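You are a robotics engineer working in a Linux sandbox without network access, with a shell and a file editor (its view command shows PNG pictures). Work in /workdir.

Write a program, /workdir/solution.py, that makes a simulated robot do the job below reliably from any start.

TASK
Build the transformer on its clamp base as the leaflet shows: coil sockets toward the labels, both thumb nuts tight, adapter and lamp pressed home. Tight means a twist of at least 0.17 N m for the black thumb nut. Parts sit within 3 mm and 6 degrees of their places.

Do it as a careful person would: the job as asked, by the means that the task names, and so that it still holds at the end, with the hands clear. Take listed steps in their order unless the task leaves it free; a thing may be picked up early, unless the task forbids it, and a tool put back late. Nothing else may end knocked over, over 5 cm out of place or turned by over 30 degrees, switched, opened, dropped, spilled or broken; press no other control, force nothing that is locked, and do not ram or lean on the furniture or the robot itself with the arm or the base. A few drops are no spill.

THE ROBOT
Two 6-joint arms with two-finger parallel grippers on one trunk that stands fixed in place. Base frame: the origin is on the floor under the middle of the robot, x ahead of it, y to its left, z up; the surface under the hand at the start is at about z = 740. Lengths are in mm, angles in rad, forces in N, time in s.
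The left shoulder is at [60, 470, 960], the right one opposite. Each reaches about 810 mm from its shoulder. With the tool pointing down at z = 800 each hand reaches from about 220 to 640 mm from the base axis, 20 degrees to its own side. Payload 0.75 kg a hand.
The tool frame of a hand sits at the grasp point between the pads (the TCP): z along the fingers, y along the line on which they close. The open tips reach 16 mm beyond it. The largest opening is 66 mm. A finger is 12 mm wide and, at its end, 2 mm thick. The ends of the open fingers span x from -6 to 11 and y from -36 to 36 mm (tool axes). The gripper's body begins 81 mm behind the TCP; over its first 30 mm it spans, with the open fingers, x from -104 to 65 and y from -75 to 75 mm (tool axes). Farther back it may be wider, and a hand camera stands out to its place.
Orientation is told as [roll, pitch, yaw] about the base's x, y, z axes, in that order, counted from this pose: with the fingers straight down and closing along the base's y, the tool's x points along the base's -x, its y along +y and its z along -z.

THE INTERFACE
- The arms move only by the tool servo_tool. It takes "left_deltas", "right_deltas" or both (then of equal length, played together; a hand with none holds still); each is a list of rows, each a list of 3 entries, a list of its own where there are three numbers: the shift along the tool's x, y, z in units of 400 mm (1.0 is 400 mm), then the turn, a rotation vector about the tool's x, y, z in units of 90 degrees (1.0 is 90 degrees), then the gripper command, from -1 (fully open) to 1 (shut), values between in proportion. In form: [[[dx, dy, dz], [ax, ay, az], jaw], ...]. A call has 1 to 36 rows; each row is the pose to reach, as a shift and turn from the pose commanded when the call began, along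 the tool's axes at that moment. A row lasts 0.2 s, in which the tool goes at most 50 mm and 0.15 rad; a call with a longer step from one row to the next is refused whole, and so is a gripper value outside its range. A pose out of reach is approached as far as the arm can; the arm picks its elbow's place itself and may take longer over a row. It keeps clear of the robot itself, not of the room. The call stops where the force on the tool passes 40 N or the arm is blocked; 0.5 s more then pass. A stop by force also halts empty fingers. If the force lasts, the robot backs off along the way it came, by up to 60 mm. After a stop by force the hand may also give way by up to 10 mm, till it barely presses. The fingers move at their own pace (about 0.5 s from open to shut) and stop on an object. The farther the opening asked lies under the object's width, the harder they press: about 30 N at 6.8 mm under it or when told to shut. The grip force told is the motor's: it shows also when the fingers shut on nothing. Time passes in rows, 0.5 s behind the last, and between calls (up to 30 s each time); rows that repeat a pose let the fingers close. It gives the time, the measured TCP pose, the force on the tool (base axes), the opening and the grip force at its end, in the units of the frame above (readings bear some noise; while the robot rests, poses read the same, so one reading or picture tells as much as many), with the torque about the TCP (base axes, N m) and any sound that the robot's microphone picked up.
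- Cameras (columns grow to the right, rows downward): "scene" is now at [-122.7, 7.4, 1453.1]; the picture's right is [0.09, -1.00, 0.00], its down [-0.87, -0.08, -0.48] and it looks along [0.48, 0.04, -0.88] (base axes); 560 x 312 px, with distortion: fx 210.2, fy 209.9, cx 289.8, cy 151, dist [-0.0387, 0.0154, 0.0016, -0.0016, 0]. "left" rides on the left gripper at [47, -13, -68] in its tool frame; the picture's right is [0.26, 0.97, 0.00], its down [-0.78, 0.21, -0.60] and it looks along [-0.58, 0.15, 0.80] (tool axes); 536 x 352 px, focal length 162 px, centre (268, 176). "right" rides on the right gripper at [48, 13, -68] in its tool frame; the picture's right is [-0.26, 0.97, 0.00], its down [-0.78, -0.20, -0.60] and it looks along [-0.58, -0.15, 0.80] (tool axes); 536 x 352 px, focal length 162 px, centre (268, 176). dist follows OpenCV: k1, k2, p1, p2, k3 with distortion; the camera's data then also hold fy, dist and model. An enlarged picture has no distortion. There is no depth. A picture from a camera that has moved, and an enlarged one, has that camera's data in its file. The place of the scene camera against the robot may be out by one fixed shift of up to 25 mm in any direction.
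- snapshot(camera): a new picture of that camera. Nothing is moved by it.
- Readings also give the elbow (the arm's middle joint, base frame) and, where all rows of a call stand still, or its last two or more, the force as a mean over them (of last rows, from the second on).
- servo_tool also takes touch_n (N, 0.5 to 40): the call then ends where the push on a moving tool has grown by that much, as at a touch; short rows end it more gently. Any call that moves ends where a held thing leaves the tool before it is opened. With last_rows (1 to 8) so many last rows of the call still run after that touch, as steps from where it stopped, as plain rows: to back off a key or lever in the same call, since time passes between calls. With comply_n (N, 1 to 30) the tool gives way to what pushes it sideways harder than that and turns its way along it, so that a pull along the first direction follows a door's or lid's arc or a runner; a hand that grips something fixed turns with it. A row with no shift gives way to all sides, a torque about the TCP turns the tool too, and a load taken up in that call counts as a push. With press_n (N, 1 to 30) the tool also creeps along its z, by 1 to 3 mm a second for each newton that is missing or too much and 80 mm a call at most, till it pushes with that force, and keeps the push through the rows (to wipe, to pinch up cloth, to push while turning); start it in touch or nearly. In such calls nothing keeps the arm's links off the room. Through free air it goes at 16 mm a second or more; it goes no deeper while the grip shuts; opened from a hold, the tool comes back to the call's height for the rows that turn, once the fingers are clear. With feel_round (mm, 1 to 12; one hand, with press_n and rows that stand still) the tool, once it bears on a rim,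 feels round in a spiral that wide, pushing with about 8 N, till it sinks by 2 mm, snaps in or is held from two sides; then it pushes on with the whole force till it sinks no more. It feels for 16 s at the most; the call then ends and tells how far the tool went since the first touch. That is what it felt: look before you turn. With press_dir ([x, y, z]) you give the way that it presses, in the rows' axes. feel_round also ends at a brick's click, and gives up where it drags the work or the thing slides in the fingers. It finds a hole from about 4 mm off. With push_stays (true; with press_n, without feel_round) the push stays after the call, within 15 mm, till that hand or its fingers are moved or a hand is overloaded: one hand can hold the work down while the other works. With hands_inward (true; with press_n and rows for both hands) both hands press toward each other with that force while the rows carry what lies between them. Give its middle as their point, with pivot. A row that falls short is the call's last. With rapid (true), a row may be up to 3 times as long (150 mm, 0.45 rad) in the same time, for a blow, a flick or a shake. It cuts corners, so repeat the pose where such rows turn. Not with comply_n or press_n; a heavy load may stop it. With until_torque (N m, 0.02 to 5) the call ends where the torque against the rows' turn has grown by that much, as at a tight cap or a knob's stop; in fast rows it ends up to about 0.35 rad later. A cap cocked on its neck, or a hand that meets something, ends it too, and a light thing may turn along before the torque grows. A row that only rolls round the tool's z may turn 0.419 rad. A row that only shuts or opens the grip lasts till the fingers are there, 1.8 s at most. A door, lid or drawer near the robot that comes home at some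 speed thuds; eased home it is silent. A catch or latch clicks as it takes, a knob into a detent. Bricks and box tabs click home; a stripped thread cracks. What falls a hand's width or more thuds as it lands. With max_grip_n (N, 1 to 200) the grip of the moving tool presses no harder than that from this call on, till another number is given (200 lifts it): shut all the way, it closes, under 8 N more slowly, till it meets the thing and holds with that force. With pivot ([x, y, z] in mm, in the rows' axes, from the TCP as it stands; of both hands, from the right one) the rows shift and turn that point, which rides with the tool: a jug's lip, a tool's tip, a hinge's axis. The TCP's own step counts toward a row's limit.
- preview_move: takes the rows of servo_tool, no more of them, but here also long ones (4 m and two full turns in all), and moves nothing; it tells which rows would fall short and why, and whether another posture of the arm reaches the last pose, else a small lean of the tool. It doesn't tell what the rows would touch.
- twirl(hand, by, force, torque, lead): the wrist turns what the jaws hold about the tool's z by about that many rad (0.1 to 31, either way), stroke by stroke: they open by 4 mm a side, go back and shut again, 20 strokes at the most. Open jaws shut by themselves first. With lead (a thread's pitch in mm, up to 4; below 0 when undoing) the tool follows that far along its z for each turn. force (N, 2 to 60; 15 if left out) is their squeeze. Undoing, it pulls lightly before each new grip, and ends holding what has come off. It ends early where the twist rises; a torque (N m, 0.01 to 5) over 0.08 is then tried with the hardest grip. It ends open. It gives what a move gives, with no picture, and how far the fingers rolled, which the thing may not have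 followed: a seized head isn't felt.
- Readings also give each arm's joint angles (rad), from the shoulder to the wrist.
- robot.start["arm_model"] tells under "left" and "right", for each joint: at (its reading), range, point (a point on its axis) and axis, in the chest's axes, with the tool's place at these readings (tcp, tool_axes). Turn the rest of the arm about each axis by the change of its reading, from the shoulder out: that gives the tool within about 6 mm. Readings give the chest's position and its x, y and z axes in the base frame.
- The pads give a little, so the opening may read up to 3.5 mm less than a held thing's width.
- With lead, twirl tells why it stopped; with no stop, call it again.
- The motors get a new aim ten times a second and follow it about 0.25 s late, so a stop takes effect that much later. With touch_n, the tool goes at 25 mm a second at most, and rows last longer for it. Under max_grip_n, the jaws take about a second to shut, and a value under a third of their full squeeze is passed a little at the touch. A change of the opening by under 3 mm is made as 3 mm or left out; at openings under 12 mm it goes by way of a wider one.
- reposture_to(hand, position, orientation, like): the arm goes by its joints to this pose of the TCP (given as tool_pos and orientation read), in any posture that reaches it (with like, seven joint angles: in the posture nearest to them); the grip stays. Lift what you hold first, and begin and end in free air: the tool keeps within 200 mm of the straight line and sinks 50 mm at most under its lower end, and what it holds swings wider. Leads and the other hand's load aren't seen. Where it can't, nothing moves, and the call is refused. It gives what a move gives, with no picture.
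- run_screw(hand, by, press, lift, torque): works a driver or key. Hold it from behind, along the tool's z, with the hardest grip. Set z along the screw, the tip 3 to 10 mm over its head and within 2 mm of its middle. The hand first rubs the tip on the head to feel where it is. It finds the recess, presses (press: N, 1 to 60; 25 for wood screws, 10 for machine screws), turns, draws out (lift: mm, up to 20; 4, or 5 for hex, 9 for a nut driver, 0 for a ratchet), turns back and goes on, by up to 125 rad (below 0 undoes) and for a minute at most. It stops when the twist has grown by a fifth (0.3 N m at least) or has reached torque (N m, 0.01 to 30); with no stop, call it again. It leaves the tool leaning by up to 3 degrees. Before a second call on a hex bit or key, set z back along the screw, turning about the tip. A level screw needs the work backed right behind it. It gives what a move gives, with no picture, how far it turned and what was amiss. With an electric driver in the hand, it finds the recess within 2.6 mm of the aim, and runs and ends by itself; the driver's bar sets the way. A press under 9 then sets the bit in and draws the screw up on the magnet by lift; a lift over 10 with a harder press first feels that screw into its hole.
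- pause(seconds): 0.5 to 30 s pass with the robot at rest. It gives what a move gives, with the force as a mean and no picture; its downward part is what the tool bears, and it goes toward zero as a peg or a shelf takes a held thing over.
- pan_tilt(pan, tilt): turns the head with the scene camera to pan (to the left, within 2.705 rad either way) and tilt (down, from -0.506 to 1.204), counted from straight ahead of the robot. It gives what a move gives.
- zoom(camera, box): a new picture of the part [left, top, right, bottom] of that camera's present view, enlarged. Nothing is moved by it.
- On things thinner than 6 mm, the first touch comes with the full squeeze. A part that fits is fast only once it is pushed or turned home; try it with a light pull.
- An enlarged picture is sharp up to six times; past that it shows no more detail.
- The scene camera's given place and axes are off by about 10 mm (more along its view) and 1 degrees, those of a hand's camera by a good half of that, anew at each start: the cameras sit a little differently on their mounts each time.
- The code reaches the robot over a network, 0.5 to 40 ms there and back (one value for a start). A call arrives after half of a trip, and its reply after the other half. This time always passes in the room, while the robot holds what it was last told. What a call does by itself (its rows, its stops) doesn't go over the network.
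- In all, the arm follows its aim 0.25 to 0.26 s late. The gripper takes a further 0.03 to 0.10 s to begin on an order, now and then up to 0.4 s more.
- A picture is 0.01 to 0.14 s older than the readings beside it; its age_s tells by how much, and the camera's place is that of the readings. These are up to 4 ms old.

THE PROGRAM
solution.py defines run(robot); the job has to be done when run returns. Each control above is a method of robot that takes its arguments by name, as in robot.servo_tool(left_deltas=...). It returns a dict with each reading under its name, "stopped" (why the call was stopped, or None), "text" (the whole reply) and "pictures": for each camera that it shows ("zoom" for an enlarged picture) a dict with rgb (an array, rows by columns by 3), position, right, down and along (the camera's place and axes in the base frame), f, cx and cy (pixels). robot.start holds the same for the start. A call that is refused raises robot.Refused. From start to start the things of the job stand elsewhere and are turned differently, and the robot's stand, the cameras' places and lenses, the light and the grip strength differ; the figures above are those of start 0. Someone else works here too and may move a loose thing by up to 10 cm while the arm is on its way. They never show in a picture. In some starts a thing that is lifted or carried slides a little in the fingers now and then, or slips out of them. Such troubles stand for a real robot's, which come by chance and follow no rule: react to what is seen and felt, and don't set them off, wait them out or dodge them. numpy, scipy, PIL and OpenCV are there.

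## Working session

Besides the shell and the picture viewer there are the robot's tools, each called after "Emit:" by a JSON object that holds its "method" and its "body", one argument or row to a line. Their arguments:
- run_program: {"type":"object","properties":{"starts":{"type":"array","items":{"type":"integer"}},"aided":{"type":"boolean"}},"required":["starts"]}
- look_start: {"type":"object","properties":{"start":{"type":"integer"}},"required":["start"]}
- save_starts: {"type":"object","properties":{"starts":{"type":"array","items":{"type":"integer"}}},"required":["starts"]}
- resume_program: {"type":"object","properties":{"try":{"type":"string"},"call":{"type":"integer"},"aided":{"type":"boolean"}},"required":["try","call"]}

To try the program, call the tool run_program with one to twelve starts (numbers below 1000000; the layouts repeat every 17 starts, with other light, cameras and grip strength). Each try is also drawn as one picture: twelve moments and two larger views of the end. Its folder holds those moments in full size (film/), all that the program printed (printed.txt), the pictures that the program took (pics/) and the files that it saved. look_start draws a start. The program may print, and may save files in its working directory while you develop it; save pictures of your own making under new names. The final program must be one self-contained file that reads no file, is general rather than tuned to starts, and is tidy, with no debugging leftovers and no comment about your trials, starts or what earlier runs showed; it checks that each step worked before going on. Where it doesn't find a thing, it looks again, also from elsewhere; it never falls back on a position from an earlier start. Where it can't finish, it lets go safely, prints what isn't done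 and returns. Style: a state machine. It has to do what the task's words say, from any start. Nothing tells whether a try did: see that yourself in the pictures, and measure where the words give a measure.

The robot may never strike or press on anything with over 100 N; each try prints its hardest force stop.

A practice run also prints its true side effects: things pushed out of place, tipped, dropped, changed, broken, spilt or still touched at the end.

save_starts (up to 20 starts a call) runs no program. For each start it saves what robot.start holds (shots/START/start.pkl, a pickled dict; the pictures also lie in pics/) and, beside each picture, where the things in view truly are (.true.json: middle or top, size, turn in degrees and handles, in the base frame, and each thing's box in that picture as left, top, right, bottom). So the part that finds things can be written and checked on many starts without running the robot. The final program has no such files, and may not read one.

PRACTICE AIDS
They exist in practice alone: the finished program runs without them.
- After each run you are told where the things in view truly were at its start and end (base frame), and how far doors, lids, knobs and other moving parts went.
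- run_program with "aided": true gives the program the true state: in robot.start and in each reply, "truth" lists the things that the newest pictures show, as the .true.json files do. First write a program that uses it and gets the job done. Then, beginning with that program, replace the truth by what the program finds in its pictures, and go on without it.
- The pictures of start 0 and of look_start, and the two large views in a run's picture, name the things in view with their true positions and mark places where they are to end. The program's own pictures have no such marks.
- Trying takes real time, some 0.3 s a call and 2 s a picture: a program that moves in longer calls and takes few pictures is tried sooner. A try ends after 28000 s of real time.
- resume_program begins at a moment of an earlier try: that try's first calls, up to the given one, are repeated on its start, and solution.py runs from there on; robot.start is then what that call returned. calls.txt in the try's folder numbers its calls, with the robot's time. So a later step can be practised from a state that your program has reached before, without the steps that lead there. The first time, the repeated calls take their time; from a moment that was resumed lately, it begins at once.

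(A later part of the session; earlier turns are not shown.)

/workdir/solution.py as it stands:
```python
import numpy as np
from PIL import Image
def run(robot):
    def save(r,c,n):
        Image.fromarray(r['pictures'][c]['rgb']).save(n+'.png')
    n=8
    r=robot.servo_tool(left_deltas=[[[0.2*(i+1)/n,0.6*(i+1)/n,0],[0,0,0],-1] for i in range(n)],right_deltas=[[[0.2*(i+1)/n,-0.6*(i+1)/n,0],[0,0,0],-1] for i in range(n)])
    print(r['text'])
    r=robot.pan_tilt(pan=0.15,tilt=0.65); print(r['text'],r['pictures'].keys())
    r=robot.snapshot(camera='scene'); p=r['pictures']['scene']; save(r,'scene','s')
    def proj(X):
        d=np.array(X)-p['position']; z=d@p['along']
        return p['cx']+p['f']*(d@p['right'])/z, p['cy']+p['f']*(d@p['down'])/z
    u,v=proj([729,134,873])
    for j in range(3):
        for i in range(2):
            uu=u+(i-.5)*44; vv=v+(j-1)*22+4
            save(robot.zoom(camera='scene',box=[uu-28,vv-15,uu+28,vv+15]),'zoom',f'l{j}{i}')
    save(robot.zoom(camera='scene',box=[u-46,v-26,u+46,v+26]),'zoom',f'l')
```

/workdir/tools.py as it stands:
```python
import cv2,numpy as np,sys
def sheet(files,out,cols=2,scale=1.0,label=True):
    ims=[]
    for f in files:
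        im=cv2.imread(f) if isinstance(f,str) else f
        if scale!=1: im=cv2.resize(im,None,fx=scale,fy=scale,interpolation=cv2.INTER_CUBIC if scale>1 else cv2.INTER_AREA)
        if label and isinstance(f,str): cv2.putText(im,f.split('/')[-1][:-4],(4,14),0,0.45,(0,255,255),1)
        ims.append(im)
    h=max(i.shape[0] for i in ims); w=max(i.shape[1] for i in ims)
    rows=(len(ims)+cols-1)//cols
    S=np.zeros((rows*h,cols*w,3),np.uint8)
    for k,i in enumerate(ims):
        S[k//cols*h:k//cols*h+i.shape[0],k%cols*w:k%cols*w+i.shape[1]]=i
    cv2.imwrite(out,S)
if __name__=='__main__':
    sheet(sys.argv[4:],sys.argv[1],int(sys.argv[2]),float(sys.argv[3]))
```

View /workdir/tmp/a.png

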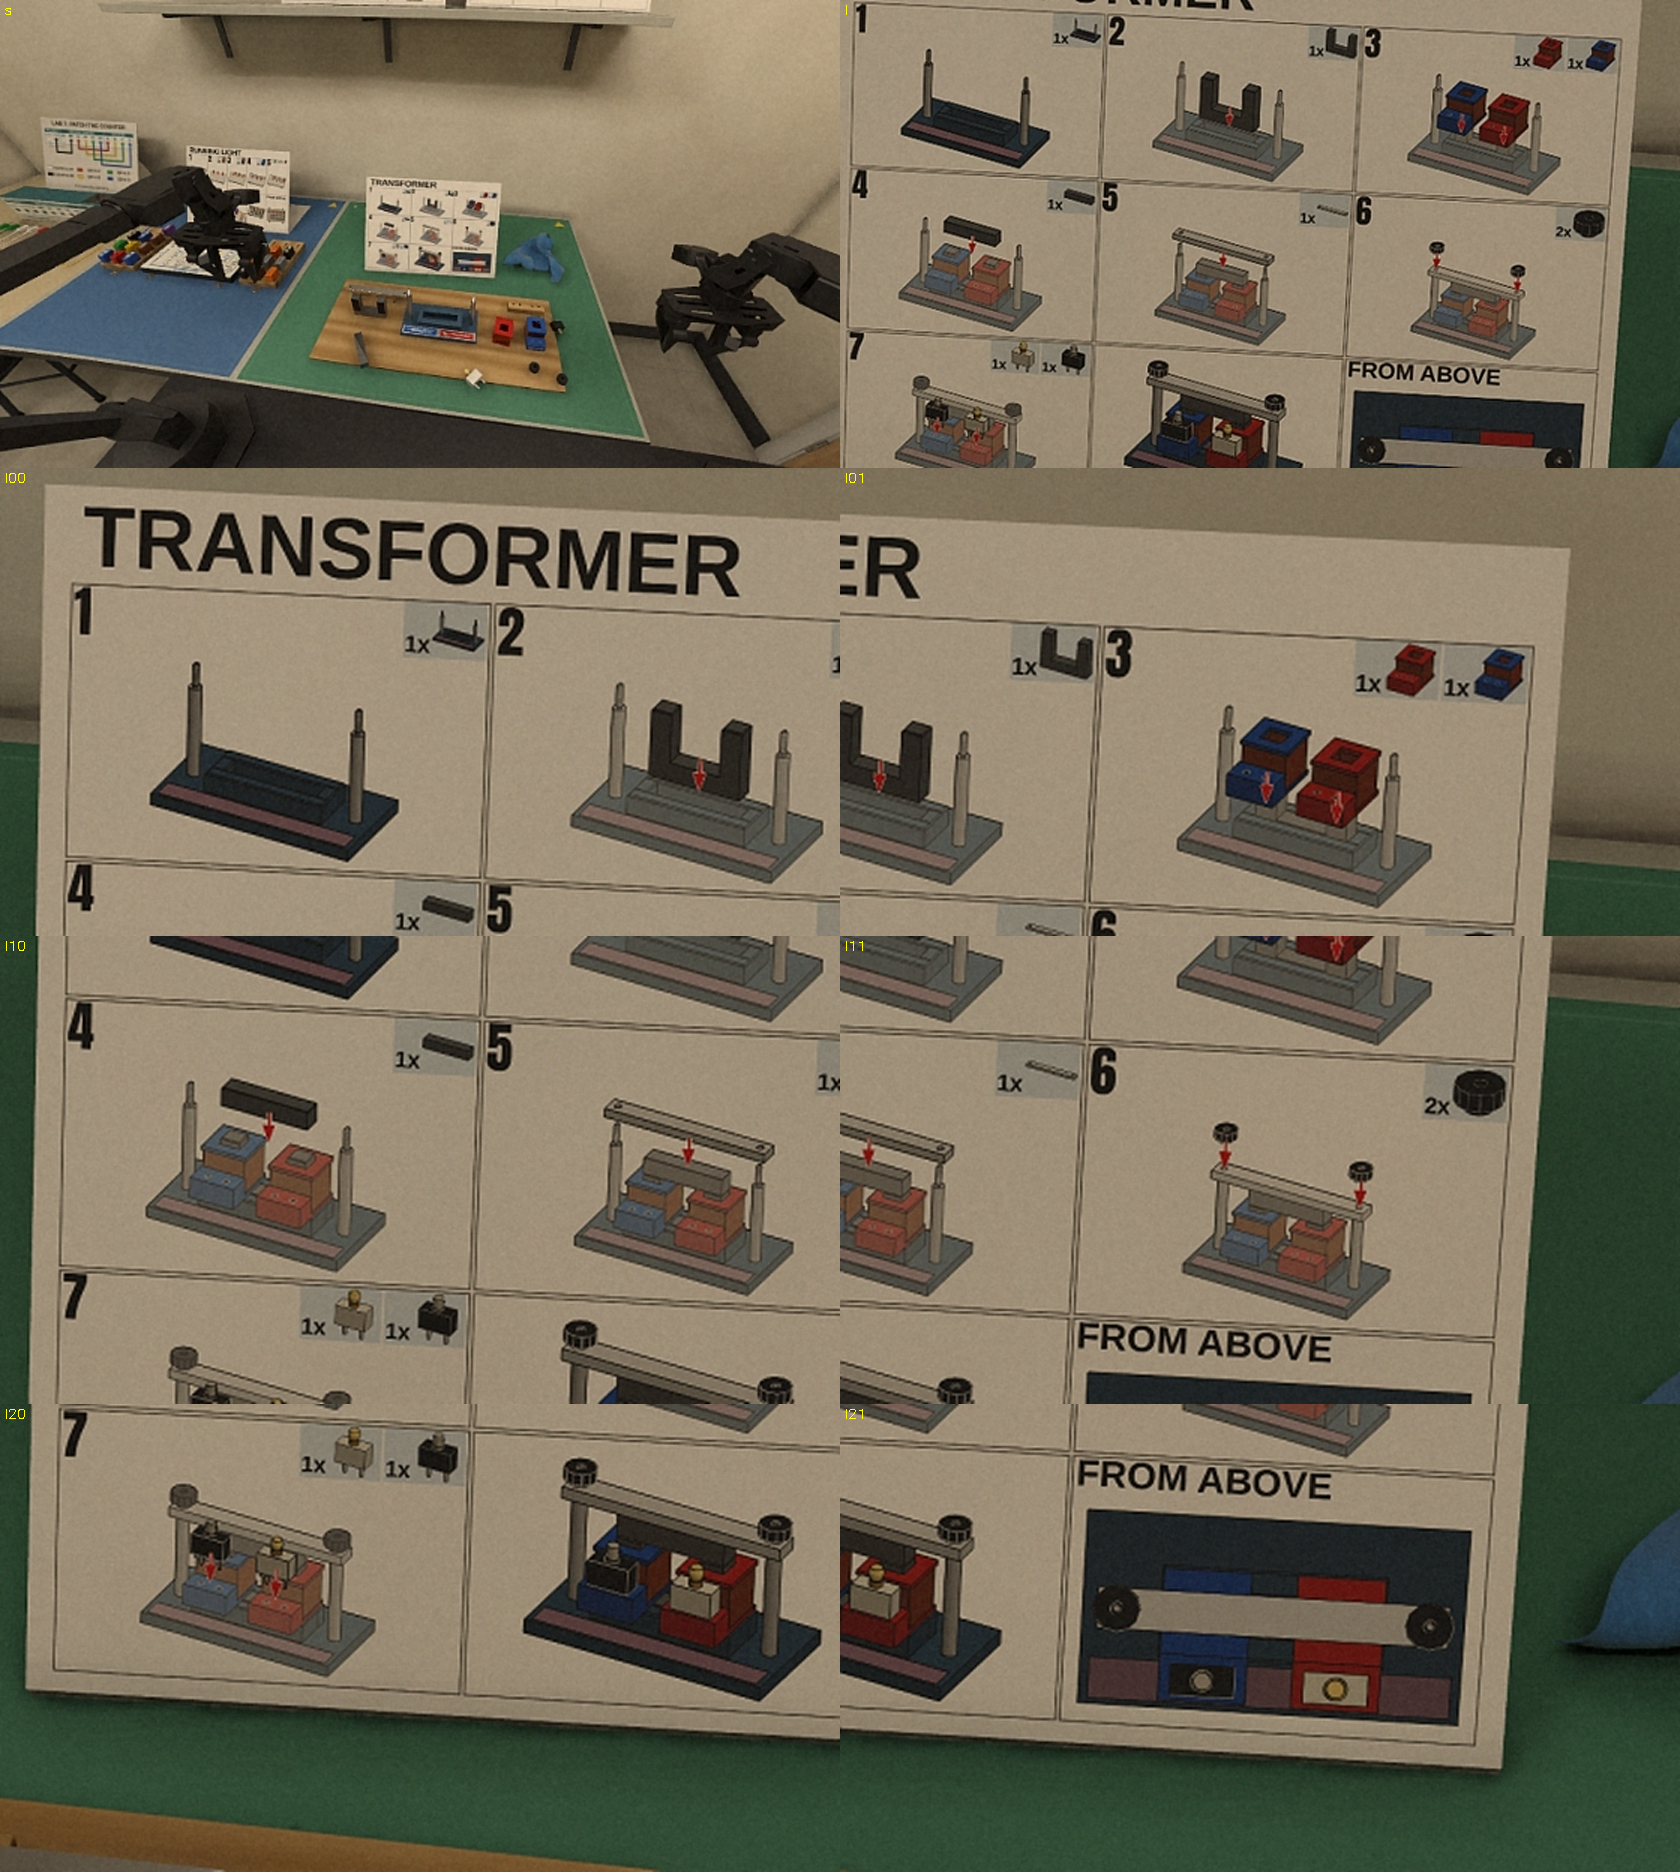

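```bash
cd /workdir; mkdir -p src exp
cat > exp/base.py <<'E'
import numpy as np, cv2, pickle, time, os
from scipy.spatial.transform import Rotation as Rot
R0=np.diag([-1.,1,-1])
def T_(R=np.eye(3),p=(0,0,0)):
    T=np.eye(4);T[:3,:3]=R;T[:3,3]=p;return T
def rv(v): return Rot.from_rotvec(v).as_matrix()
def Rx(a): return rv([a,0,0])
def Ry(a): return rv([0,a,0])
def Rz(a): return rv([0,0,a])
def read(r,h): return T_(Rot.from_euler('xyz',r[h+'_orientation']).as_matrix()@R0,r[h+'_tool_pos'])
class Log:
    def __init__(s,robot): s.r=robot; s.start=robot.start; s.Refused=robot.Refused; s.log=[('start',{},robot.start,0)]; s.tag=None
    def __getattr__(s,n):
        def f(**k):
            t=time.time(); r=getattr(s.r,n)(**k); s.log.append((n,dict(k,tag=s.tag),r,time.time()-t)); return r
        return f
    def save(s): pickle.dump(s.log,open('log.pkl','wb'))
class Arm:
    def __init__(s,rb,h): s.rb=rb;s.h=h;s.cmd=read(rb.start,h);s.jaw=-1;s.last=rb.start
    def go(s,T,jaw=None,step=35,rot=0.12,hold=0,**k):
        if jaw is not None: s.jaw=jaw
        D=np.linalg.inv(s.cmd)@T; v=Rot.from_matrix(D[:3,:3]).as_rotvec(); p=D[:3,3]
        n=int(max(1,np.ceil(np.linalg.norm(p)/step),np.ceil(np.linalg.norm(v)/rot)))
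        if n+hold>36:
            s.go(s.cmd@T_(rv(v/2),p/2),None,step,rot,**k); return s.go(T,None,step,rot,hold,**k)
        rows=[[list(p*min(1,(i+1)/n)/400),list(v*min(1,(i+1)/n)/(np.pi/2)),s.jaw] for i in range(n+hold)]
        s.last=s.rb.servo_tool(**{s.h+'_deltas':rows},**k); s.cmd=T.copy(); return s.last
def down(p,yaw=0,pitch=0,roll=0): return T_(Rz(yaw)@Ry(-pitch)@Rx(roll)@R0,p)
def proj(p,X):
    d=np.array(X)-p['position']; z=d@p['along']
    return p['cx']+p['f']*(d@p['right'])/z, p['cy']+p['f']*(d@p['down'])/z
def zoom_at(rb,cam,pic,X,k):
    u,v=proj(pic,X); H,W=pic['rgb'].shape[:2]; w=W/k/2;h=H/k/2
    u=np.clip(u,w,W-w);v=np.clip(v,h,H-h)
    return rb.zoom(camera=cam,box=[u-w,v-h,u+w,v+h])
E
cat > exp/e1.py <<'E'
def run(robot):
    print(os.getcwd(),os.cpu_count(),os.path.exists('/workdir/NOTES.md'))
    rb=Log(robot); L=Arm(rb,'left'); R=Arm(rb,'right')
    def show(t,a,r):
        M=read(r,a.h); e=M[:3,3]-a.cmd[:3,3]; w=Rot.from_matrix(M[:3,:3]@a.cmd[:3,:3].T).as_rotvec()
        print(t,r['clock'],np.round(e,1),np.round(w,3),r[a.h+'_joint angles'],r[a.h+'_ft_force'],r[a.h+'_wrist_torque'])
    R.go(down([260,-350,1030]))
    show('go',L,L.go(down([400,200,900])))
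    for i in range(6): show('p',L,rb.pause(seconds=0.5))
    for i in range(3): show('p',L,rb.pause(seconds=3))
    for ax in range(3):
        for sg in (1,-1):
            for i in range(5):
                T=L.cmd.copy();T[ax,3]+=sg*1.5
                show(f'{ax} {sg}',L,L.go(T))
            show('p',L,rb.pause(seconds=2))
    show('go',L,L.go(down([400,200,1000])))
    for i in range(4): show('p',L,rb.pause(seconds=1))
    r=rb.reposture_to(hand='left',position=[400,200,900],orientation=[0,0,0]); L.cmd=down([400,200,900]); show('rep',L,r); print(r['text'])
    for i in range(4): show('p',L,rb.pause(seconds=1))
    r=rb.reposture_to(hand='left',position=[402,200,900],orientation=[0,0,0]); L.cmd=down([402,200,900]); show('rep',L,r)
    print(rb.preview_move(left_deltas=[[[-0.6,-0.3,0],[0,0,0],-1]])['text'])
    print([(n,round(t,2)) for n,k,r,t in rb.log])
    rb.save()
E
cat exp/base.py exp/e1.py > solution.py
```

```text
(no output)
```

Emit:
{"method": "run_program", "body": {
  "starts": [0]
}}

```text
start 0: the program ran to its end; ended at 72 s after 59 calls; force stops 0; side effects: none; picture: runs/005_start0/film.png
truly, at the start (base frame, mm): horseshoe core middle [450.0, 265.0, 784.0], turned -90.0 degrees; iron yoke middle [334.0, 255.0, 759.0], turned 29.0 degrees; clamp bar middle [522.0, 265.0, 764.0], turned -90.0 degrees; blue coil middle [432.0, -180.0, 771.0], turned -90.0 degrees; red coil middle [437.0, -98.0, 771.0], turned 81.0 degrees; black thumb nut middle [324.0, -232.0, 756.0], turned 83.0 degrees; black thumb nut middle [345.0, -170.0, 756.0], turned 90.0 degrees; coax adapter middle [478.0, -247.0, 755.0], turned -67.0 degrees; white lamp module middle [302.0, -26.0, 757.0], turned 141.0 degrees; clamp base middle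 [445.0, 70.0, 813.0], turned -90.0 degrees; transformer kit board middle [435.0, 70.0, 754.0], turned -90.0 degrees; transformer leaflet middle [729.0, 134.0, 873.0], turned -87.0 degrees
truly, at the end (base frame, mm): horseshoe core middle [450.0, 265.0, 784.0], turned -90.0 degrees; iron yoke middle [334.0, 255.0, 759.0], turned 29.0 degrees; clamp bar middle [522.0, 265.0, 764.0], turned -90.0 degrees; blue coil middle [432.0, -180.0, 771.0], turned -90.0 degrees; red coil middle [437.0, -98.0, 771.0], turned 81.0 degrees; black thumb nut middle [324.0, -232.0, 756.0], turned 83.0 degrees; black thumb nut middle [345.0, -170.0, 756.0], turned 90.0 degrees; coax adapter middle [478.0, -247.0, 755.0], turned -67.0 degrees; white lamp module middle [302.0, -26.0, 757.0], turned 141.0 degrees; clamp base middle [445.0, 70.0, 813.0], turned -90.0 degrees; transformer kit board middle [435.0, 70.0, 754.0], turned -90.0 degrees; transformer leaflet middle [729.0, 134.0, 873.0], turned -87.0 degrees; orange resistor module middle [528.0, 598.0, 767.0], turned -90.0 degrees
les: [0.672, 0.354, 0.0, 1.632, 0.0, 1.161, 0.668]
left_elbow: [184.9, 369.9, 1221.0]
right_tool_pos: [259.4, -350.4, 1028.8]
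right_orientation: [0.007, 0.0, 0.002]
right_ft_force: [2.1, 1.5, 0.8]
right_wrist_torque: [-0.04, 0.02, 0.0]
right_gripper_width: 66.0
right_finger_force: 0.0
right_joint angles: [0.534, -0.415, 0.0, 2.086, 0.007, 1.468, 0.532]
right_elbow: [3.1, -504.1, 1259.0]
chest position: [-0.0, 0.1, 960.1]
chest axes: [[1.0, 0.0, 0.0], [0.0, 1.0, 0.0], [0.0, 0.0, 1.0]]
head pan, tilt: [0.087, 1.068]
p 67.0 [-0.7  0.7 -1.5] [ 0.004  0.003 -0.002] [0.672, 0.356, 0.0, 1.635, 0.0, 1.157, 0.668] [1.7, -0.6, 4.7] [0.2, 0.2, 0.0]
p 68.5 [-0.9  0.9 -2. ] [ 0.005  0.003 -0.002] [0.672, 0.356, 0.0, 1.635, 0.0, 1.155, 0.668] [1.2, 0.6, 4.9] [0.17, 0.2, 0.02]
p 70.1 [-1.3  1.1 -2.5] [ 0.005  0.005 -0.002] [0.672, 0.356, 0.0, 1.637, 0.0, 1.155, 0.668] [-0.1, 0.1, 3.0] [0.17, 0.22, 0.02]
p 71.6 [-1.4  1.2 -2.9] [ 0.005  0.005 -0.002] [0.672, 0.356, 0.0, 1.637, 0.0, 1.155, 0.668] [-0.3, -0.4, 3.9] [0.14, 0.2, 0.0]
rep 72.3 [-3.3  1.3 -3.3] [ 0.007  0.007 -0.002] [0.672, 0.358, 0.0, 1.637, 0.0, 1.155, 0.668] [-5.6, 3.7, 1.7] [0.03, 0.1, 0.04]
left hand would fall short: row 1 (row 1: the arm is stretched; short by 112.0 mm and 0.0 rad; no clear posture reaches the last pose from here)
[('start', 0), ('servo_tool', 1.08), ('servo_tool', 0.8), ('pause', 0.46), ('pause', 0.44), ('pause', 0.89), ('pause', 0.46), ('pause', 0.49), ('pause', 0.45), ('pause', 1.85), ('pause', 1.72), ('pause', 1.42), ('servo_tool', 0.65), ('servo_tool', 0.55), ('servo_tool', 0.57), ('servo_tool', 0.52), ('servo_tool', 0.4), ('pause', 1.02), ('servo_tool', 0.6), ('servo_tool', 0.41), ('servo_tool', 0.38), ('servo_tool', 0.41), ('servo_tool', 0.38), ('pause', 1.2), ('servo_tool', 0.61), ('servo_tool', 0.36), ('servo_tool', 0.38), ('servo_tool', 0.37), ('servo_tool', 0.5), ('pause', 1.06), ('servo_tool', 0.6), ('servo_tool',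 0.36), ('servo_tool', 0.37), ('servo_tool', 0.37), ('servo_tool', 0.36), ('pause', 1.24), ('servo_tool', 0.59), ('servo_tool', 0.37), ('servo_tool', 0.38), ('servo_tool', 0.37), ('servo_tool', 0.37), ('pause', 1.08), ('servo_tool', 0.8), ('servo_tool', 0.38), ('servo_tool', 0.38), ('servo_tool', 0.36), ('servo_tool', 0.38), ('pause', 1.01), ('servo_tool', 0.83), ('pause', 0.63), ('pause', 0.67), ('pause', 0.75), ('pause', 0.97), ('reposture_to', 0.8), ('pause', 0.7), ('pause', 0.73), ('pause', 0.98), ('pause', 0.66), ('reposture_to', 0.36), ('preview_move', 0.13)]
```

```bash
cd /workdir; cat runs/005*/printed.txt
```

```text
/workdir/runs/005_start0 2 True
go 3.7 [-0.3 -2.1  8.4] [-0.007 -0.011 -0.002] [0.675, 0.339, 0.0, 1.625, -0.002, 1.166, 0.674] [1.5, -1.4, 4.2] [0.2, 0.2, 0.03]
p 4.7 [-0.1 -1.9  7.6] [-0.007 -0.011 -0.002] [0.675, 0.34, 0.0, 1.627, -0.002, 1.164, 0.674] [0.4, -0.9, 4.8] [0.22, 0.24, 0.03]
p 5.7 [ 0.  -2.   6.8] [-0.005 -0.01  -0.002] [0.675, 0.342, 0.0, 1.627, -0.002, 1.162, 0.674] [-0.8, -0.9, 4.2] [0.21, 0.23, 0.01]
p 6.7 [ 0.  -1.9  6.3] [-0.005 -0.009 -0.002] [0.675, 0.342, 0.0, 1.628, -0.002, 1.162, 0.674] [0.0, -0.2, 3.1] [0.21, 0.18, 0.05]
p 7.7 [-0.4 -2.   5.9] [-0.005 -0.009 -0.002] [0.675, 0.342, 0.0, 1.628, -0.002, 1.162, 0.674] [0.1, -1.6, 3.4] [0.16, 0.19, 0.03]
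p 8.8 [-0.4 -1.8  5.7] [-0.005 -0.009 -0.002] [0.675, 0.342, 0.0, 1.628, -0.002, 1.161, 0.674] [-0.9, 0.5, 3.5] [0.22, 0.2, 0.06]
p 9.8 [-0.4 -1.7  5.5] [-0.005 -0.009 -0.002] [0.675, 0.342, 0.0, 1.628, -0.002, 1.161, 0.674] [-1.0, 0.4, 3.6] [0.17, 0.19, 0.03]
p 13.3 [-0.2 -1.3  5.2] [-0.003 -0.007 -0.   ] [0.674, 0.344, 0.0, 1.63, -0.002, 1.161, 0.674] [-1.5, 0.5, 2.6] [0.15, 0.15, 0.03]
p 16.8 [-0.3 -1.1  4.7] [-0.003 -0.007 -0.   ] [0.674, 0.344, 0.0, 1.63, -0.002, 1.161, 0.674] [-1.3, 0.3, 1.5] [0.09, 0.13, 0.0]
p 20.3 [-0.3 -1.   4.3] [-0.003 -0.005 -0.   ] [0.674, 0.346, 0.0, 1.63, 0.0, 1.159, 0.674] [-2.2, 1.2, 2.3] [0.13, 0.11, 0.02]
0 1 21.1 [-1.4 -0.5  4.1] [-0.003 -0.005 -0.002] [0.672, 0.346, 0.0, 1.63, 0.0, 1.159, 0.67] [-7.1, 4.9, 0.2] [0.01, -0.02, 0.06]
0 1 21.8 [-2.2 -0.2  2.4] [-0.002 -0.003 -0.002] [0.67, 0.351, 0.0, 1.627, 0.0, 1.159, 0.668] [-9.6, 6.8, -0.5] [-0.06, -0.1, 0.01]
0 1 22.5 [-2.1 -0.7  3.1] [-0.003 -0.005 -0.002] [0.668, 0.353, 0.0, 1.623, 0.0, 1.161, 0.667] [-10.1, 5.8, -1.2] [-0.19, -0.29, 0.05]
0 1 23.2 [-2.3 -0.7  2.5] [-0.003 -0.005 -0.   ] [0.667, 0.358, 0.0, 1.618, 0.0, 1.161, 0.667] [-9.4, 5.8, -2.2] [-0.18, -0.28, 0.01]
0 1 24.0 [-1.9 -0.3  2.7] [-0.002 -0.005 -0.002] [0.665, 0.361, 0.0, 1.611, 0.0, 1.164, 0.663] [-9.1, 5.7, -1.7] [-0.11, -0.24, 0.02]
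p 26.5 [-1.  -0.3  3. ] [-0.003 -0.005 -0.   ] [0.663, 0.361, 0.0, 1.607, 0.0, 1.166, 0.661] [-8.7, 6.8, -0.6] [-0.17, -0.21, 0.02]
0 -1 27.2 [ 0.5 -0.3  3. ] [-0.003 -0.005 -0.   ] [0.663, 0.361, 0.0, 1.607, 0.0, 1.166, 0.661] [-2.0, 1.6, 0.7] [0.0, -0.02, -0.01]
0 -1 27.9 [ 2.  -0.3  2.9] [-0.003 -0.005 -0.   ] [0.663, 0.361, 0.0, 1.607, 0.0, 1.166, 0.661] [2.0, -0.3, 1.8] [0.05, 0.04, -0.02]
0 -1 28.7 [1.5 0.8 0.8] [ 0.002 -0.    -0.002] [0.665, 0.361, 0.0, 1.616, 0.0, 1.164, 0.661] [5.5, -3.2, 1.9] [0.21, 0.26, -0.04]
0 -1 29.4 [1.4 0.  0.2] [ 0.003  0.002 -0.002] [0.668, 0.361, 0.0, 1.618, 0.0, 1.164, 0.665] [6.4, -3.5, 2.6] [0.17, 0.21, -0.02]
0 -1 30.1 [ 0.8  0.6 -1.9] [ 0.005  0.005 -0.002] [0.67, 0.361, 0.0, 1.627, 0.0, 1.161, 0.667] [6.5, -5.0, 0.5] [0.23, 0.27, -0.08]
p 32.6 [ 0.4  0.6 -2.2] [ 0.005  0.005 -0.002] [0.67, 0.361, 0.0, 1.628, 0.0, 1.161, 0.667] [5.1, -3.8, 1.8] [0.19, 0.2, -0.01]
1 1 33.4 [ 0.1 -0.9 -2.7] [ 0.005  0.005 -0.002] [0.67, 0.361, 0.0, 1.628, 0.0, 1.159, 0.667] [7.3, -5.3, 1.5] [0.24, 0.24, -0.02]
1 1 34.1 [-0.3 -1.8 -3.7] [ 0.007  0.007 -0.002] [0.67, 0.361, 0.0, 1.634, 0.0, 1.157, 0.667] [6.0, -7.6, 1.8] [0.21, 0.27, -0.01]
1 1 34.8 [-0.4 -1.2 -4.6] [ 0.008  0.01  -0.   ] [0.667, 0.361, 0.0, 1.637, 0.0, 1.157, 0.665] [7.9, -7.6, 0.2] [0.2, 0.19, 0.01]
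1 1 35.5 [-0.4 -1.6 -5.1] [ 0.01   0.012 -0.   ] [0.665, 0.361, 0.0, 1.641, 0.0, 1.157, 0.663] [8.7, -6.8, 0.8] [0.18, 0.23, 0.07]
1 1 36.3 [-1.1 -1.3 -6.7] [ 0.012  0.014 -0.   ] [0.661, 0.361, 0.0, 1.646, 0.0, 1.154, 0.66] [9.6, -8.4, 0.5] [0.19, 0.26, 0.03]
p 38.8 [-0.9 -0.7 -7.1] [ 0.012  0.014 -0.   ] [0.66, 0.36, 0.0, 1.649, 0.0, 1.152, 0.66] [7.4, -6.4, -0.8] [0.18, 0.19, 0.02]
1 -1 39.5 [-0.9  0.8 -7.1] [ 0.012  0.014 -0.   ] [0.66, 0.36, 0.0, 1.649, 0.0, 1.152, 0.66] [5.0, -4.2, -1.5] [0.12, 0.14, 0.02]
1 -1 40.2 [-0.9  2.2 -7. ] [ 0.012  0.014 -0.   ] [0.66, 0.36, 0.0, 1.649, 0.0, 1.152, 0.66] [-0.2, 0.6, -2.2] [0.04, 0.02, -0.02]
1 -1 41.0 [-1.8  2.7 -6.8] [ 0.012  0.014 -0.002] [0.663, 0.36, 0.0, 1.649, 0.0, 1.152, 0.661] [-2.6, 1.8, -4.4] [-0.09, -0.13, -0.07]
1 -1 41.7 [-0.9  1.8 -4.8] [ 0.009  0.008 -0.002] [0.667, 0.36, 0.0, 1.642, 0.0, 1.152, 0.665] [-3.7, 4.7, -4.0] [-0.15, -0.23, -0.01]
1 -1 42.4 [-1.2  1.6 -4. ] [ 0.007  0.007 -0.002] [0.67, 0.36, 0.0, 1.639, 0.0, 1.154, 0.668] [-4.6, 4.5, -3.4] [-0.23, -0.23, -0.02]
p 44.9 [-1.2  0.9 -3.5] [ 0.005  0.005 -0.002] [0.672, 0.358, 0.0, 1.637, 0.0, 1.155, 0.668] [-3.7, 2.5, -2.4] [-0.12, -0.15, 0.0]
2 1 45.7 [-0.9  0.9 -4. ] [ 0.007  0.007 -0.002] [0.672, 0.358, 0.0, 1.634, 0.0, 1.159, 0.668] [-5.9, 3.6, -4.0] [-0.22, -0.26, -0.04]
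2 1 46.4 [-1.   0.9 -5.3] [ 0.007  0.007 -0.002] [0.672, 0.358, 0.0, 1.634, 0.0, 1.161, 0.668] [-2.8, 3.5, -3.0] [-0.23, -0.27, -0.03]
2 1 47.1 [-1.2  0.8 -5.9] [ 0.009  0.009 -0.002] [0.672, 0.358, 0.0, 1.63, 0.0, 1.166, 0.668] [-3.2, 3.0, -4.1] [-0.23, -0.27, -0.05]
2 1 47.8 [-1.4  0.9 -7.1] [ 0.009  0.01  -0.002] [0.672, 0.358, 0.0, 1.63, 0.0, 1.168, 0.668] [-2.3, 2.1, -4.6] [-0.2, -0.23, 0.0]
2 1 48.6 [-1.2  0.9 -6.7] [ 0.011  0.012 -0.002] [0.672, 0.358, 0.0, 1.623, 0.0, 1.176, 0.668] [-3.9, 3.3, -5.5] [-0.2, -0.23, -0.02]
p 51.1 [-0.8  0.6 -6.3] [ 0.009  0.01  -0.002] [0.672, 0.358, 0.0, 1.621, 0.0, 1.176, 0.668] [0.2, -1.5, -4.0] [-0.08, -0.15, 0.0]
2 -1 51.8 [-0.8  0.5 -4.7] [ 0.009  0.01  -0.002] [0.672, 0.358, 0.0, 1.621, 0.0, 1.176, 0.668] [1.1, -1.0, 0.2] [0.11, 0.12, -0.01]
2 -1 52.5 [-0.3  0.2 -3.1] [ 0.007  0.009 -0.002] [0.672, 0.358, 0.0, 1.621, 0.0, 1.175, 0.668] [3.6, -3.0, 1.0] [0.22, 0.26, 0.0]
2 -1 53.3 [-0.1  0.1 -1.5] [ 0.007  0.007 -0.002] [0.672, 0.358, 0.0, 1.621, 0.0, 1.173, 0.668] [1.7, -1.7, 0.6] [0.17, 0.23, -0.02]
2 -1 54.0 [ 0.9 -0.8 -0.1] [ 0.003  0.002 -0.004] [0.672, 0.358, 0.0, 1.621, 0.0, 1.166, 0.668] [4.3, -3.3, 2.7] [0.17, 0.24, -0.01]
2 -1 54.7 [ 0.8 -0.8  1. ] [ 0.002 -0.    -0.004] [0.672, 0.358, 0.0, 1.625, 0.0, 1.162, 0.668] [5.2, -3.5, 2.7] [0.22, 0.28, -0.02]
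p 57.2 [ 0.3 -0.5  0. ] [ 0.003  0.002 -0.004] [0.672, 0.356, 0.0, 1.627, 0.0, 1.161, 0.668] [4.3, -3.3, 1.9] [0.19, 0.2, 0.0]
go 58.4 [ -0.9   0.  -13.4] [ 0.018  0.021 -0.003] [0.672, 0.288, 0.0, 1.431, 0.0, 1.45, 0.668] [0.0, -0.2, -5.9] [-0.13, -0.2, 0.0]
p 59.9 [ -0.4  -0.2 -11.2] [ 0.016  0.019 -0.003] [0.672, 0.288, 0.0, 1.424, 0.0, 1.454, 0.668] [-0.4, -0.8, -5.9] [-0.22, -0.22, 0.01]
p 61.4 [ -0.3  -0.3 -10.8] [ 0.016  0.017 -0.004] [0.672, 0.286, 0.0, 1.424, 0.0, 1.456, 0.668] [-0.3, -0.7, -5.8] [-0.21, -0.2, 0.01]
p 62.9 [ 0.  -0.5 -9.9] [ 0.014  0.017 -0.004] [0.672, 0.286, 0.0, 1.422, 0.0, 1.456, 0.668] [0.8, -1.2, -4.4] [-0.16, -0.17, -0.02]
p 64.4 [ 0.1 -0.5 -9.4] [ 0.014  0.016 -0.004] [0.672, 0.286, 0.0, 1.422, 0.0, 1.456, 0.668] [1.0, -2.2, -4.3] [-0.12, -0.19, -0.02]
rep 65.5 [-0.6  0.5 -0.6] [ 0.004  0.003 -0.002] [0.672, 0.354, 0.0, 1.632, 0.0, 1.161, 0.668] [1.8, -0.8, 4.9] [0.12, 0.19, 0.02]
clock: 65.5
left_tool_pos: [399.4, 200.5, 899.4]
left_orientation: [0.004, 0.003, -0.002]
left_ft_force: [1.8, -0.8, 4.9]
left_wrist_torque: [0.12, 0.19, 0.02]
left_gripper_width: 66.0
left_finger_force: 0.0
left_joint angles: [0.672, 0.354, 0.0, 1.632, 0.0, 1.161, 0.668]
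left_elbow: [184.9, 369.9, 1221.0]
right_tool_pos: [259.4, -350.4, 1028.8]
right_orientation: [0.007, 0.0, 0.002]
right_ft_force: [2.1, 1.5, 0.8]
right_wrist_torque: [-0.04, 0.02, 0.0]
right_gripper_width: 66.0
right_finger_force: 0.0
right_joint angles: [0.534, -0.415, 0.0, 2.086, 0.007, 1.468, 0.532]
right_elbow: [3.1, -504.1, 1259.0]
chest position: [-0.0, 0.1, 960.1]
chest axes: [[1.0, 0.0, 0.0], [0.0, 1.0, 0.0], [0.0, 0.0, 1.0]]
head pan, tilt: [0.087, 1.068]
p 67.0 [-0.7  0.7 -1.5] [ 0.004  0.003 -0.002] [0.672, 0.356, 0.0, 1.635, 0.0, 1.157, 0.668] [1.7, -0.6, 4.7] [0.2, 0.2, 0.0]
p 68.5 [-0.9  0.9 -2. ] [ 0.005  0.003 -0.002] [0.672, 0.356, 0.0, 1.635, 0.0, 1.155, 0.668] [1.2, 0.6, 4.9] [0.17, 0.2, 0.02]
p 70.1 [-1.3  1.1 -2.5] [ 0.005  0.005 -0.002] [0.672, 0.356, 0.0, 1.637, 0.0, 1.155, 0.668] [-0.1, 0.1, 3.0] [0.17, 0.22, 0.02]
p 71.6 [-1.4  1.2 -2.9] [ 0.005  0.005 -0.002] [0.672, 0.356, 0.0, 1.637, 0.0, 1.155, 0.668] [-0.3, -0.4, 3.9] [0.14, 0.2, 0.0]
rep 72.3 [-3.3  1.3 -3.3] [ 0.007  0.007 -0.002] [0.672, 0.358, 0.0, 1.637, 0.0, 1.155, 0.668] [-5.6, 3.7, 1.7] [0.03, 0.1, 0.04]
left hand would fall short: row 1 (row 1: the arm is stretched; short by 112.0 mm and 0.0 rad; no clear posture reaches the last pose from here)
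[('start', 0), ('servo_tool', 1.08), ('servo_tool', 0.8), ('pause', 0.46), ('pause', 0.44), ('pause', 0.89), ('pause', 0.46), ('pause', 0.49), ('pause', 0.45), ('pause', 1.85), ('pause', 1.72), ('pause', 1.42), ('servo_tool', 0.65), ('servo_tool', 0.55), ('servo_tool', 0.57), ('servo_tool', 0.52), ('servo_tool', 0.4), ('pause', 1.02), ('servo_tool', 0.6), ('servo_tool', 0.41), ('servo_tool', 0.38), ('servo_tool', 0.41), ('servo_tool', 0.38), ('pause', 1.2), ('servo_tool', 0.61), ('servo_tool', 0.36), ('servo_tool', 0.38), ('servo_tool', 0.37), ('servo_tool', 0.5), ('pause', 1.06), ('servo_tool', 0.6), ('servo_tool', 0.36), ('servo_tool', 0.37), ('servo_tool', 0.37), ('servo_tool', 0.36), ('pause', 1.24), ('servo_tool', 0.59), ('servo_tool', 0.37), ('servo_tool', 0.38), ('servo_tool', 0.37), ('servo_tool', 0.37), ('pause', 1.08), ('servo_tool', 0.8), ('servo_tool', 0.38), ('servo_tool', 0.38), ('servo_tool', 0.36), ('servo_tool', 0.38), ('pause', 1.01), ('servo_tool', 0.83), ('pause', 0.63), ('pause', 0.67), ('pause', 0.75), ('pause', 0.97), ('reposture_to', 0.8), ('pause', 0.7), ('pause', 0.73), ('pause', 0.98), ('pause', 0.66), ('reposture_to', 0.36), ('preview_move', 0.13)]
```

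```bash
cd /workdir; cat > exp/kin.py <<'E'
SIGN={'left':-1.,'right':1.}
CT=np.array([[0,0,1.],[0,1,0],[-1,0,0]])
def frames(h,q):
    R=Rz(q[0]); p0=np.array([60,-470*SIGN[h],960.]); P=[p0,p0]; A=[np.array([0,0,1.]),R[:,1]]
    R=R@Ry(q[1]); p=p0+R@[60,0,300]; P.append(p); A.append(R[:,1])
    R=R@Ry(q[2]-np.pi/2); p=p+R@[300,0,0]; P+= [p,p,p]; A.append(R[:,0])
    R=R@Rx(q[3]); A.append(R[:,1]); R=R@Ry(q[4]); A.append(R[:,0]); R=R@Rx(q[5])
    return T_(R@CT,p+200*R[:,0]),np.array(P),np.array(A)
def fk(h,q): return frames(h,q)[0]
def jac(h,q):
    T,P,A=frames(h,q); return np.vstack([np.cross(A,T[:3,3]-P).T,A.T])
def getq(r,h):
    a=r[h+'_joint angles'];s=SIGN[h]; return np.array([s*a[0],a[1],a[3],s*a[4],a[5],s*a[6]])
def ikn(h,T,q):
    q=q.copy()
    for i in range(20):
        F=fk(h,q); e=np.r_[T[:3,3]-F[:3,3],Rot.from_matrix(T[:3,:3]@F[:3,:3].T).as_rotvec()]
        q+=np.linalg.solve(jac(h,q),e)
    return q
E
cat > tmp/an1.py <<'E'
exec(open('exp/base.py').read());exec(open('exp/kin.py').read())
np.set_printoptions(precision=2,suppress=True,linewidth=200)
log=pickle.load(open('runs/005_start0/log.pkl','rb'))
cmd=read(log[0][2],'left'); E=[];TT=[]
for n,k,r,t in log[1:]:
    if n=='reposture_to': break
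    if 'left_deltas' in k:
        row=k['left_deltas'][-1]; cmd=cmd@T_(rv(np.array(row[1])*np.pi/2),np.array(row[0])*400)
    q=getq(r,'left'); M=read(r,'left'); F=fk('left',q); qm=ikn('left',M,q); qc=ikn('left',cmd,q)
    tau=jac('left',q).T@np.r_[np.array(r['left_ft_force'])/1000*1,np.array(r['left_wrist_torque'])]
    E.append(qc-qm);TT.append(tau)
    if len(E)%2==0: print(n[:5],F[:3,3]-M[:3,3],1000*(qc-qm),tau)
E=np.array(E);TT=np.array(TT)
for j in range(6): print(j,np.polyfit(E[:,j],TT[:,j],1))
for s in range(17):
    st=pickle.load(open(f'shots/{s}/start.pkl','rb'))
    print(s,[round(float(cv2.Laplacian(cv2.GaussianBlur(st['pictures'][c]['rgb'][...,1].astype(float),(0,0),.7),cv2.CV_64F).std()),1) for c in ('scene','left','right')],[st['pictures'][c]['rgb'].shape[:2] for c in ('scene','left')])
E
python3 tmp/an1.py
```

```text
servo [ 0.74  0.07 -0.36] [ 4.85 15.49  6.06 -1.52 -8.58  3.4 ] [-0.04 -1.66 -1.54 -0.01 -0.14 -0.03]
pause [ 0.45 -0.03 -0.61] [ 4.67 11.7   6.22 -2.54 -6.98  3.64] [-0.51 -1.52 -0.84 -0.2   0.31 -0.01]
pause [0.6  0.16 0.01] [ 4.96 11.02  4.03 -1.87 -4.9   3.67] [-0.49 -1.29 -1.04 -0.22  0.03 -0.03]
pause [ 0.76 -0.26  0.41] [ 4.42 11.08  2.5  -1.86 -3.42  3.13] [-0.11 -1.26 -0.42 -0.06  0.45 -0.03]
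pause [ 0.35 -0.06 -0.22] [ 3.34  9.24  2.49 -2.21 -4.4   4.21] [-0.25 -0.43  0.12 -0.12  0.4   0.  ]
servo [ 0.49 -0.44 -0.48] [ 3.25 11.26 -2.88 -0.82 -2.59  1.57] [-0.19  0.39  2.67 -0.11  1.71 -0.06]
servo [ 0.39  0.24 -0.6 ] [ 4.57 11.25 -6.59 -0.8   1.12  2.88] [-0.69  0.84  3.65 -0.3   1.96 -0.05]
servo [ 0.16 -0.83 -0.38] [ 3.88 10.65 -7.17 -1.63  1.69  2.52] [-0.48  1.11  3.6  -0.16  1.88 -0.02]
servo [ 0.49 -0.67  0.42] [ 0.16  5.65  1.88 -0.77 -1.74  0.46] [ 0.   -0.18  0.6   0.02  0.5   0.01]
servo [ 0.01 -0.95  0.13] [-2.84 -1.78  5.72 -1.72 -5.18 -4.16] [ 0.34 -0.87 -2.2   0.18 -0.93  0.04]
servo [ 0.07 -0.66 -0.19] [-1.84 -7.55  5.02 -0.91 -4.5  -3.49] [-0.03 -0.37 -2.42  0.07 -1.28  0.08]
servo [ 0.83 -0.7   0.34] [ 1.87 -9.78  5.62 -0.9  -2.87  0.22] [ 0.14 -0.88 -2.97  0.11 -1.46  0.02]
servo [ 0.17 -0.83 -0.21] [  2.81 -15.22   7.21  -0.13  -4.8    2.83] [-0.46 -0.52 -3.32 -0.17 -1.91 -0.01]
servo [ 0.63 -0.26 -0.54] [  4.36 -20.03   6.99  -0.94  -5.38   4.67] [-0.29 -0.75 -3.97 -0.16 -2.22 -0.03]
servo [ 0.29 -0.2  -0.52] [  0.23 -17.2    1.08  -0.97  -2.29   0.55] [-0.09  0.39 -1.55 -0.05 -1.13 -0.02]
servo [ 0.4  -0.12 -0.82] [ -1.95 -11.13  -7.39  -0.95   0.1   -3.65] [-0.15  1.95  2.05  0.    0.46  0.07]
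servo [ 0.18 -0.16 -0.93] [-0.64 -5.5  -5.93 -1.26  1.59 -2.15] [0.27 1.56 2.67 0.1  0.95 0.02]
servo [-0.08 -0.6  -0.19] [ 0.19 -7.46 -2.8  -1.25  0.43 -1.32] [-0.41  1.82  2.96 -0.15  1.02  0.04]
servo [ 0.14 -0.43 -0.19] [  0.95 -11.08  -3.99  -1.59   2.43  -0.45] [0.1  1.69 2.17 0.07 0.51 0.05]
servo [ 0.33 -0.68 -0.46] [  0.64 -14.    -2.3   -1.27   0.07  -0.93] [0.05 2.38 2.82 0.02 0.7  0.02]
servo [ 0.43 -0.68 -0.41] [  0.64 -11.42   0.91  -0.92  -2.91  -1.05] [-0.05 -0.01 -0.37 -0.   -0.13  0.01]
servo [ 0.2  -0.65 -0.62] [ 0.49 -7.51  6.38 -1.24 -8.7  -1.05] [-0.14 -0.12 -0.64 -0.05 -0.19  0.02]
servo [ 0.02 -0.33 -1.23] [ 1.02 -2.82  8.11 -1.71 -6.52 -2.3 ] [ 0.2  -1.2  -2.38  0.1  -0.89  0.02]
servo [ 0.52 -0.17 -0.22] [  1.79 -22.69 -12.01  -1.08   7.06  -1.26] [-0.07  2.33  1.45 -0.01 -0.29 -0.  ]
pause [ 0.26 -0.15  0.12] [  1.9  -20.63  -6.22  -2.02   3.59  -1.98] [-0.31  2.24  1.36 -0.19 -0.36 -0.01]
pause [ 0.24 -0.25 -0.69] [  1.25 -20.07  -2.3   -1.08   1.14  -2.73] [-0.5   1.71  0.52 -0.19 -0.67  0.02]
0 [-81.59   0.02]
1 [-51.92  -0.04]
2 [-334.78    0.24]
3 [-23.32  -0.07]
4 [103.3    0.16]
5 [-8.26  0.  ]
0 [12.2, 6.1, 11.1] [(312, 560), (352, 536)]
1 [12.3, 8.9, 5.2] [(312, 560), (352, 536)]
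2 [10.5, 6.3, 11.1] [(312, 560), (352, 536)]
3 [10.3, 11.6, 5.2] [(312, 560), (352, 536)]
4 [9.9, 8.1, 11.6] [(312, 560), (352, 536)]
5 [9.5, 9.7, 8.5] [(312, 560), (352, 536)]
6 [10.2, 12.5, 9.7] [(312, 560), (352, 536)]
7 [12.7, 10.5, 13.3] [(312, 560), (352, 536)]
8 [12.7, 10.7, 7.4] [(312, 560), (352, 536)]
9 [11.3, 9.3, 8.4] [(312, 560), (352, 536)]
10 [10.5, 17.7, 11.6] [(312, 560), (352, 536)]
11 [10.2, 11.0, 5.9] [(312, 560), (352, 536)]
12 [8.9, 6.8, 9.8] [(312, 560), (352, 536)]
13 [12.5, 7.2, 11.6] [(312, 560), (352, 536)]
14 [13.0, 12.1, 12.2] [(312, 560), (352, 536)]
15 [8.0, 7.8, 6.8] [(312, 560), (352, 536)]
16 [7.5, 13.1, 10.9] [(312, 560), (352, 536)]
```

```bash
cd /workdir; cat >> exp/base.py <<'E'
def mount(st,h):
    p=st['pictures'][h]; C=T_(np.array([p['right'],p['down'],p['along']]).T,p['position']); return np.linalg.inv(read(st,h))@C
def look(rb,a,X,k):
    C=read(a.last,a.h)@mount(rb.start,a.h); p=dict(rb.start['pictures'][a.h],position=C[:3,3],right=C[:3,0],down=C[:3,1],along=C[:3,2])
    return zoom_at(rb,a.h,p,X,k)
E
cat > exp/e2.py <<'E'
def run(robot):
    rb=Log(robot); L=Arm(rb,'left'); R=Arm(rb,'right')
    R.go(down([280,-350,1030])); L.go(down([280,350,1030]))
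    rb.pan_tilt(pan=-0.05,tilt=0.88)
    p=rb.snapshot(camera='scene')['pictures']['scene']
    rb.tag='scene'
    zoom_at(rb,'scene',p,[450,-30,760],2.2)
    for X in ([445,-30,790],[440,170,760],[440,-280,760]): zoom_at(rb,'scene',p,X,5)
    def view(a,X,tag,off,yaw=0,pitch=0,k=3,jaw=-1):
        T=down([0,0,0],yaw,pitch); T[:3,3]=np.array(X)+T[:3,:3]@off
        a.go(T,jaw,hold=2); rb.tag=tag
        if k>1: look(rb,a,X,k)
        else: rb.snapshot(camera=a.h)
    for tag,X in (('blue',[432,-280,771]),('adapter',[475,-353,754]),('nut',[345,-270,756]),('lamp',[289,-279,754])):
        h=75 if tag=='blue' else 60
        k=3 if tag=='blue' else 4
        view(R,X,tag,[-30,0,-h-15],0,0,k)
        view(R,X,tag,[-20,0,-h-15],1.3,0.0,k)
        view(R,X,tag,[-10,0,-h-25],0.2,0.5 if X[0]>400 else -0.3,k)
    R.go(down([330,-200,980]))
    view(R,[445,-30,790],'base',[-30,0,-130],0,0,1.6)
    view(R,[445,-30,790],'base',[-20,0,-140],0.5,0.7,1.6)
    view(R,[445,-110,865],'post',[-20,0,-60],0.3,0.8,4)
    view(R,[445,-110,865],'post',[-35,0,-50],0.,0.,4)
    R.go(down([330,-200,980]));R.go(down([280,-350,1030]))
    for tag,X in (('core',[305,121,790]),('bar',[522,165,764])):
        view(L,X,tag,[-30,0,-100],0,0,2)
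        view(L,X,tag,[-20,0,-110],-0.7,0.4,2)
    view(L,[598,86,750],'yoke',[-20,0,-120],-0.6,0.7,3)
    L.go(down([400,200,950]))
    for j in (-1,-0.3,0.4,1):
        L.go(down([400,200,900]),j,hold=4); rb.tag='fing'; rb.snapshot(camera='left')
    rb.save()
E
cat exp/base.py exp/kin.py exp/e2.py > solution.py; cat >> tools.py <<'E'
import pickle,glob
def pics(run,tag=None):
    log=pickle.load(open(glob.glob(f'/workdir/runs/{run}*/log.pkl')[0],'rb'))
    return [(i,k.get('tag'),p) for i,(n,k,r,t) in enumerate(log) if i for p in r.get('pictures',{}).values() if tag is None or k.get('tag') in tag]
def show(run,tag,cols=3,scale=1.0):
    ims=[]
    for i,t,p in pics(run,tag):
        im=p['rgb'][...,::-1].copy(); cv2.putText(im,f'{i} {t}',(4,14),0,0.5,(0,255,255),1); ims.append(im)
    sheet(ims,'/workdir/tmp/a.png',cols,scale)
E
```

```text
(no output)
```

Emit:
{"method": "run_program", "body": {
  "starts": [14]
}}

```text
start 14: the program ran to its end; ended at 71 s after 62 calls; force stops 0; side effects: none; picture: runs/006_start14/film.png
truly, at the start (base frame, mm): horseshoe core middle [305.0, 121.0, 784.0], turned -93.0 degrees; iron yoke middle [598.0, 86.0, 750.0], turned -94.0 degrees; clamp bar middle [522.0, 165.0, 764.0], turned -90.0 degrees; blue coil middle [432.0, -280.0, 771.0], turned -90.0 degrees; red coil middle [589.0, -309.0, 768.0], turned 56.0 degrees; black thumb nut middle [304.0, -27.0, 756.0], turned -132.0 degrees; black thumb nut middle [345.0, -270.0, 756.0], turned 90.0 degrees; coax adapter middle [475.0, -353.0, 754.0], turned 137.0 degrees; white lamp module middle [289.0, -279.0, 754.0], turned 126.0 degrees; clamp base middle [445.0, -30.0, 813.0], turned -90.0 degrees; transformer kit board middle [435.0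, -30.0, 754.0], turned -90.0 degrees; transformer leaflet middle [727.0, 92.0, 873.0], turned -89.0 degrees; blue cloth middle [764.0, -325.0, 763.0], its own corners [[787.0, -283.0, 741.0], [835.0, -395.0, 746.0], [657.0, -360.0, 741.0], [706.0, -201.0, 747.0]], 20% lying open
truly, at the end (base frame, mm): horseshoe core middle [305.0, 121.0, 784.0], turned -93.0 degrees; iron yoke middle [598.0, 86.0, 750.0], turned -94.0 degrees; clamp bar middle [522.0, 165.0, 764.0], turned -90.0 degrees; blue coil middle [432.0, -280.0, 771.0], turned -90.0 degrees; red coil middle [589.0, -309.0, 768.0], turned 56.0 degrees; black thumb nut middle [304.0, -27.0, 756.0], turned -132.0 degrees; black thumb nut middle [345.0, -270.0, 756.0], turned 90.0 degrees; coax adapter middle [475.0, -353.0, 754.0], turned 137.0 degrees; white lamp module middle [289.0, -279.0, 754.0], turned 126.0 degrees; clamp base middle [445.0, -30.0, 813.0], turned -90.0 degrees; transformer kit board middle [435.0, -30.0, 754.0], turned -90.0 degrees; transformer leaflet middle [727.0, 92.0, 873.0], turned -89.0 degrees; orange resistor module middle [528.0, 498.0, 767.0], turned -90.0 degrees; link module middle [579.0, 498.0, 767.0], turned -90.0 degrees; brown resistor module middle [529.0, 543.0, 767.0], turned -90.0 degrees; transistor module middle [630.0, 498.0, 767.0], turned -90.0 degrees
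```

```bash
cd /workdir; python3 -c "
from tools import *
show('006',['blue','adapter','nut','lamp'])"
```

```text
(no output)
```

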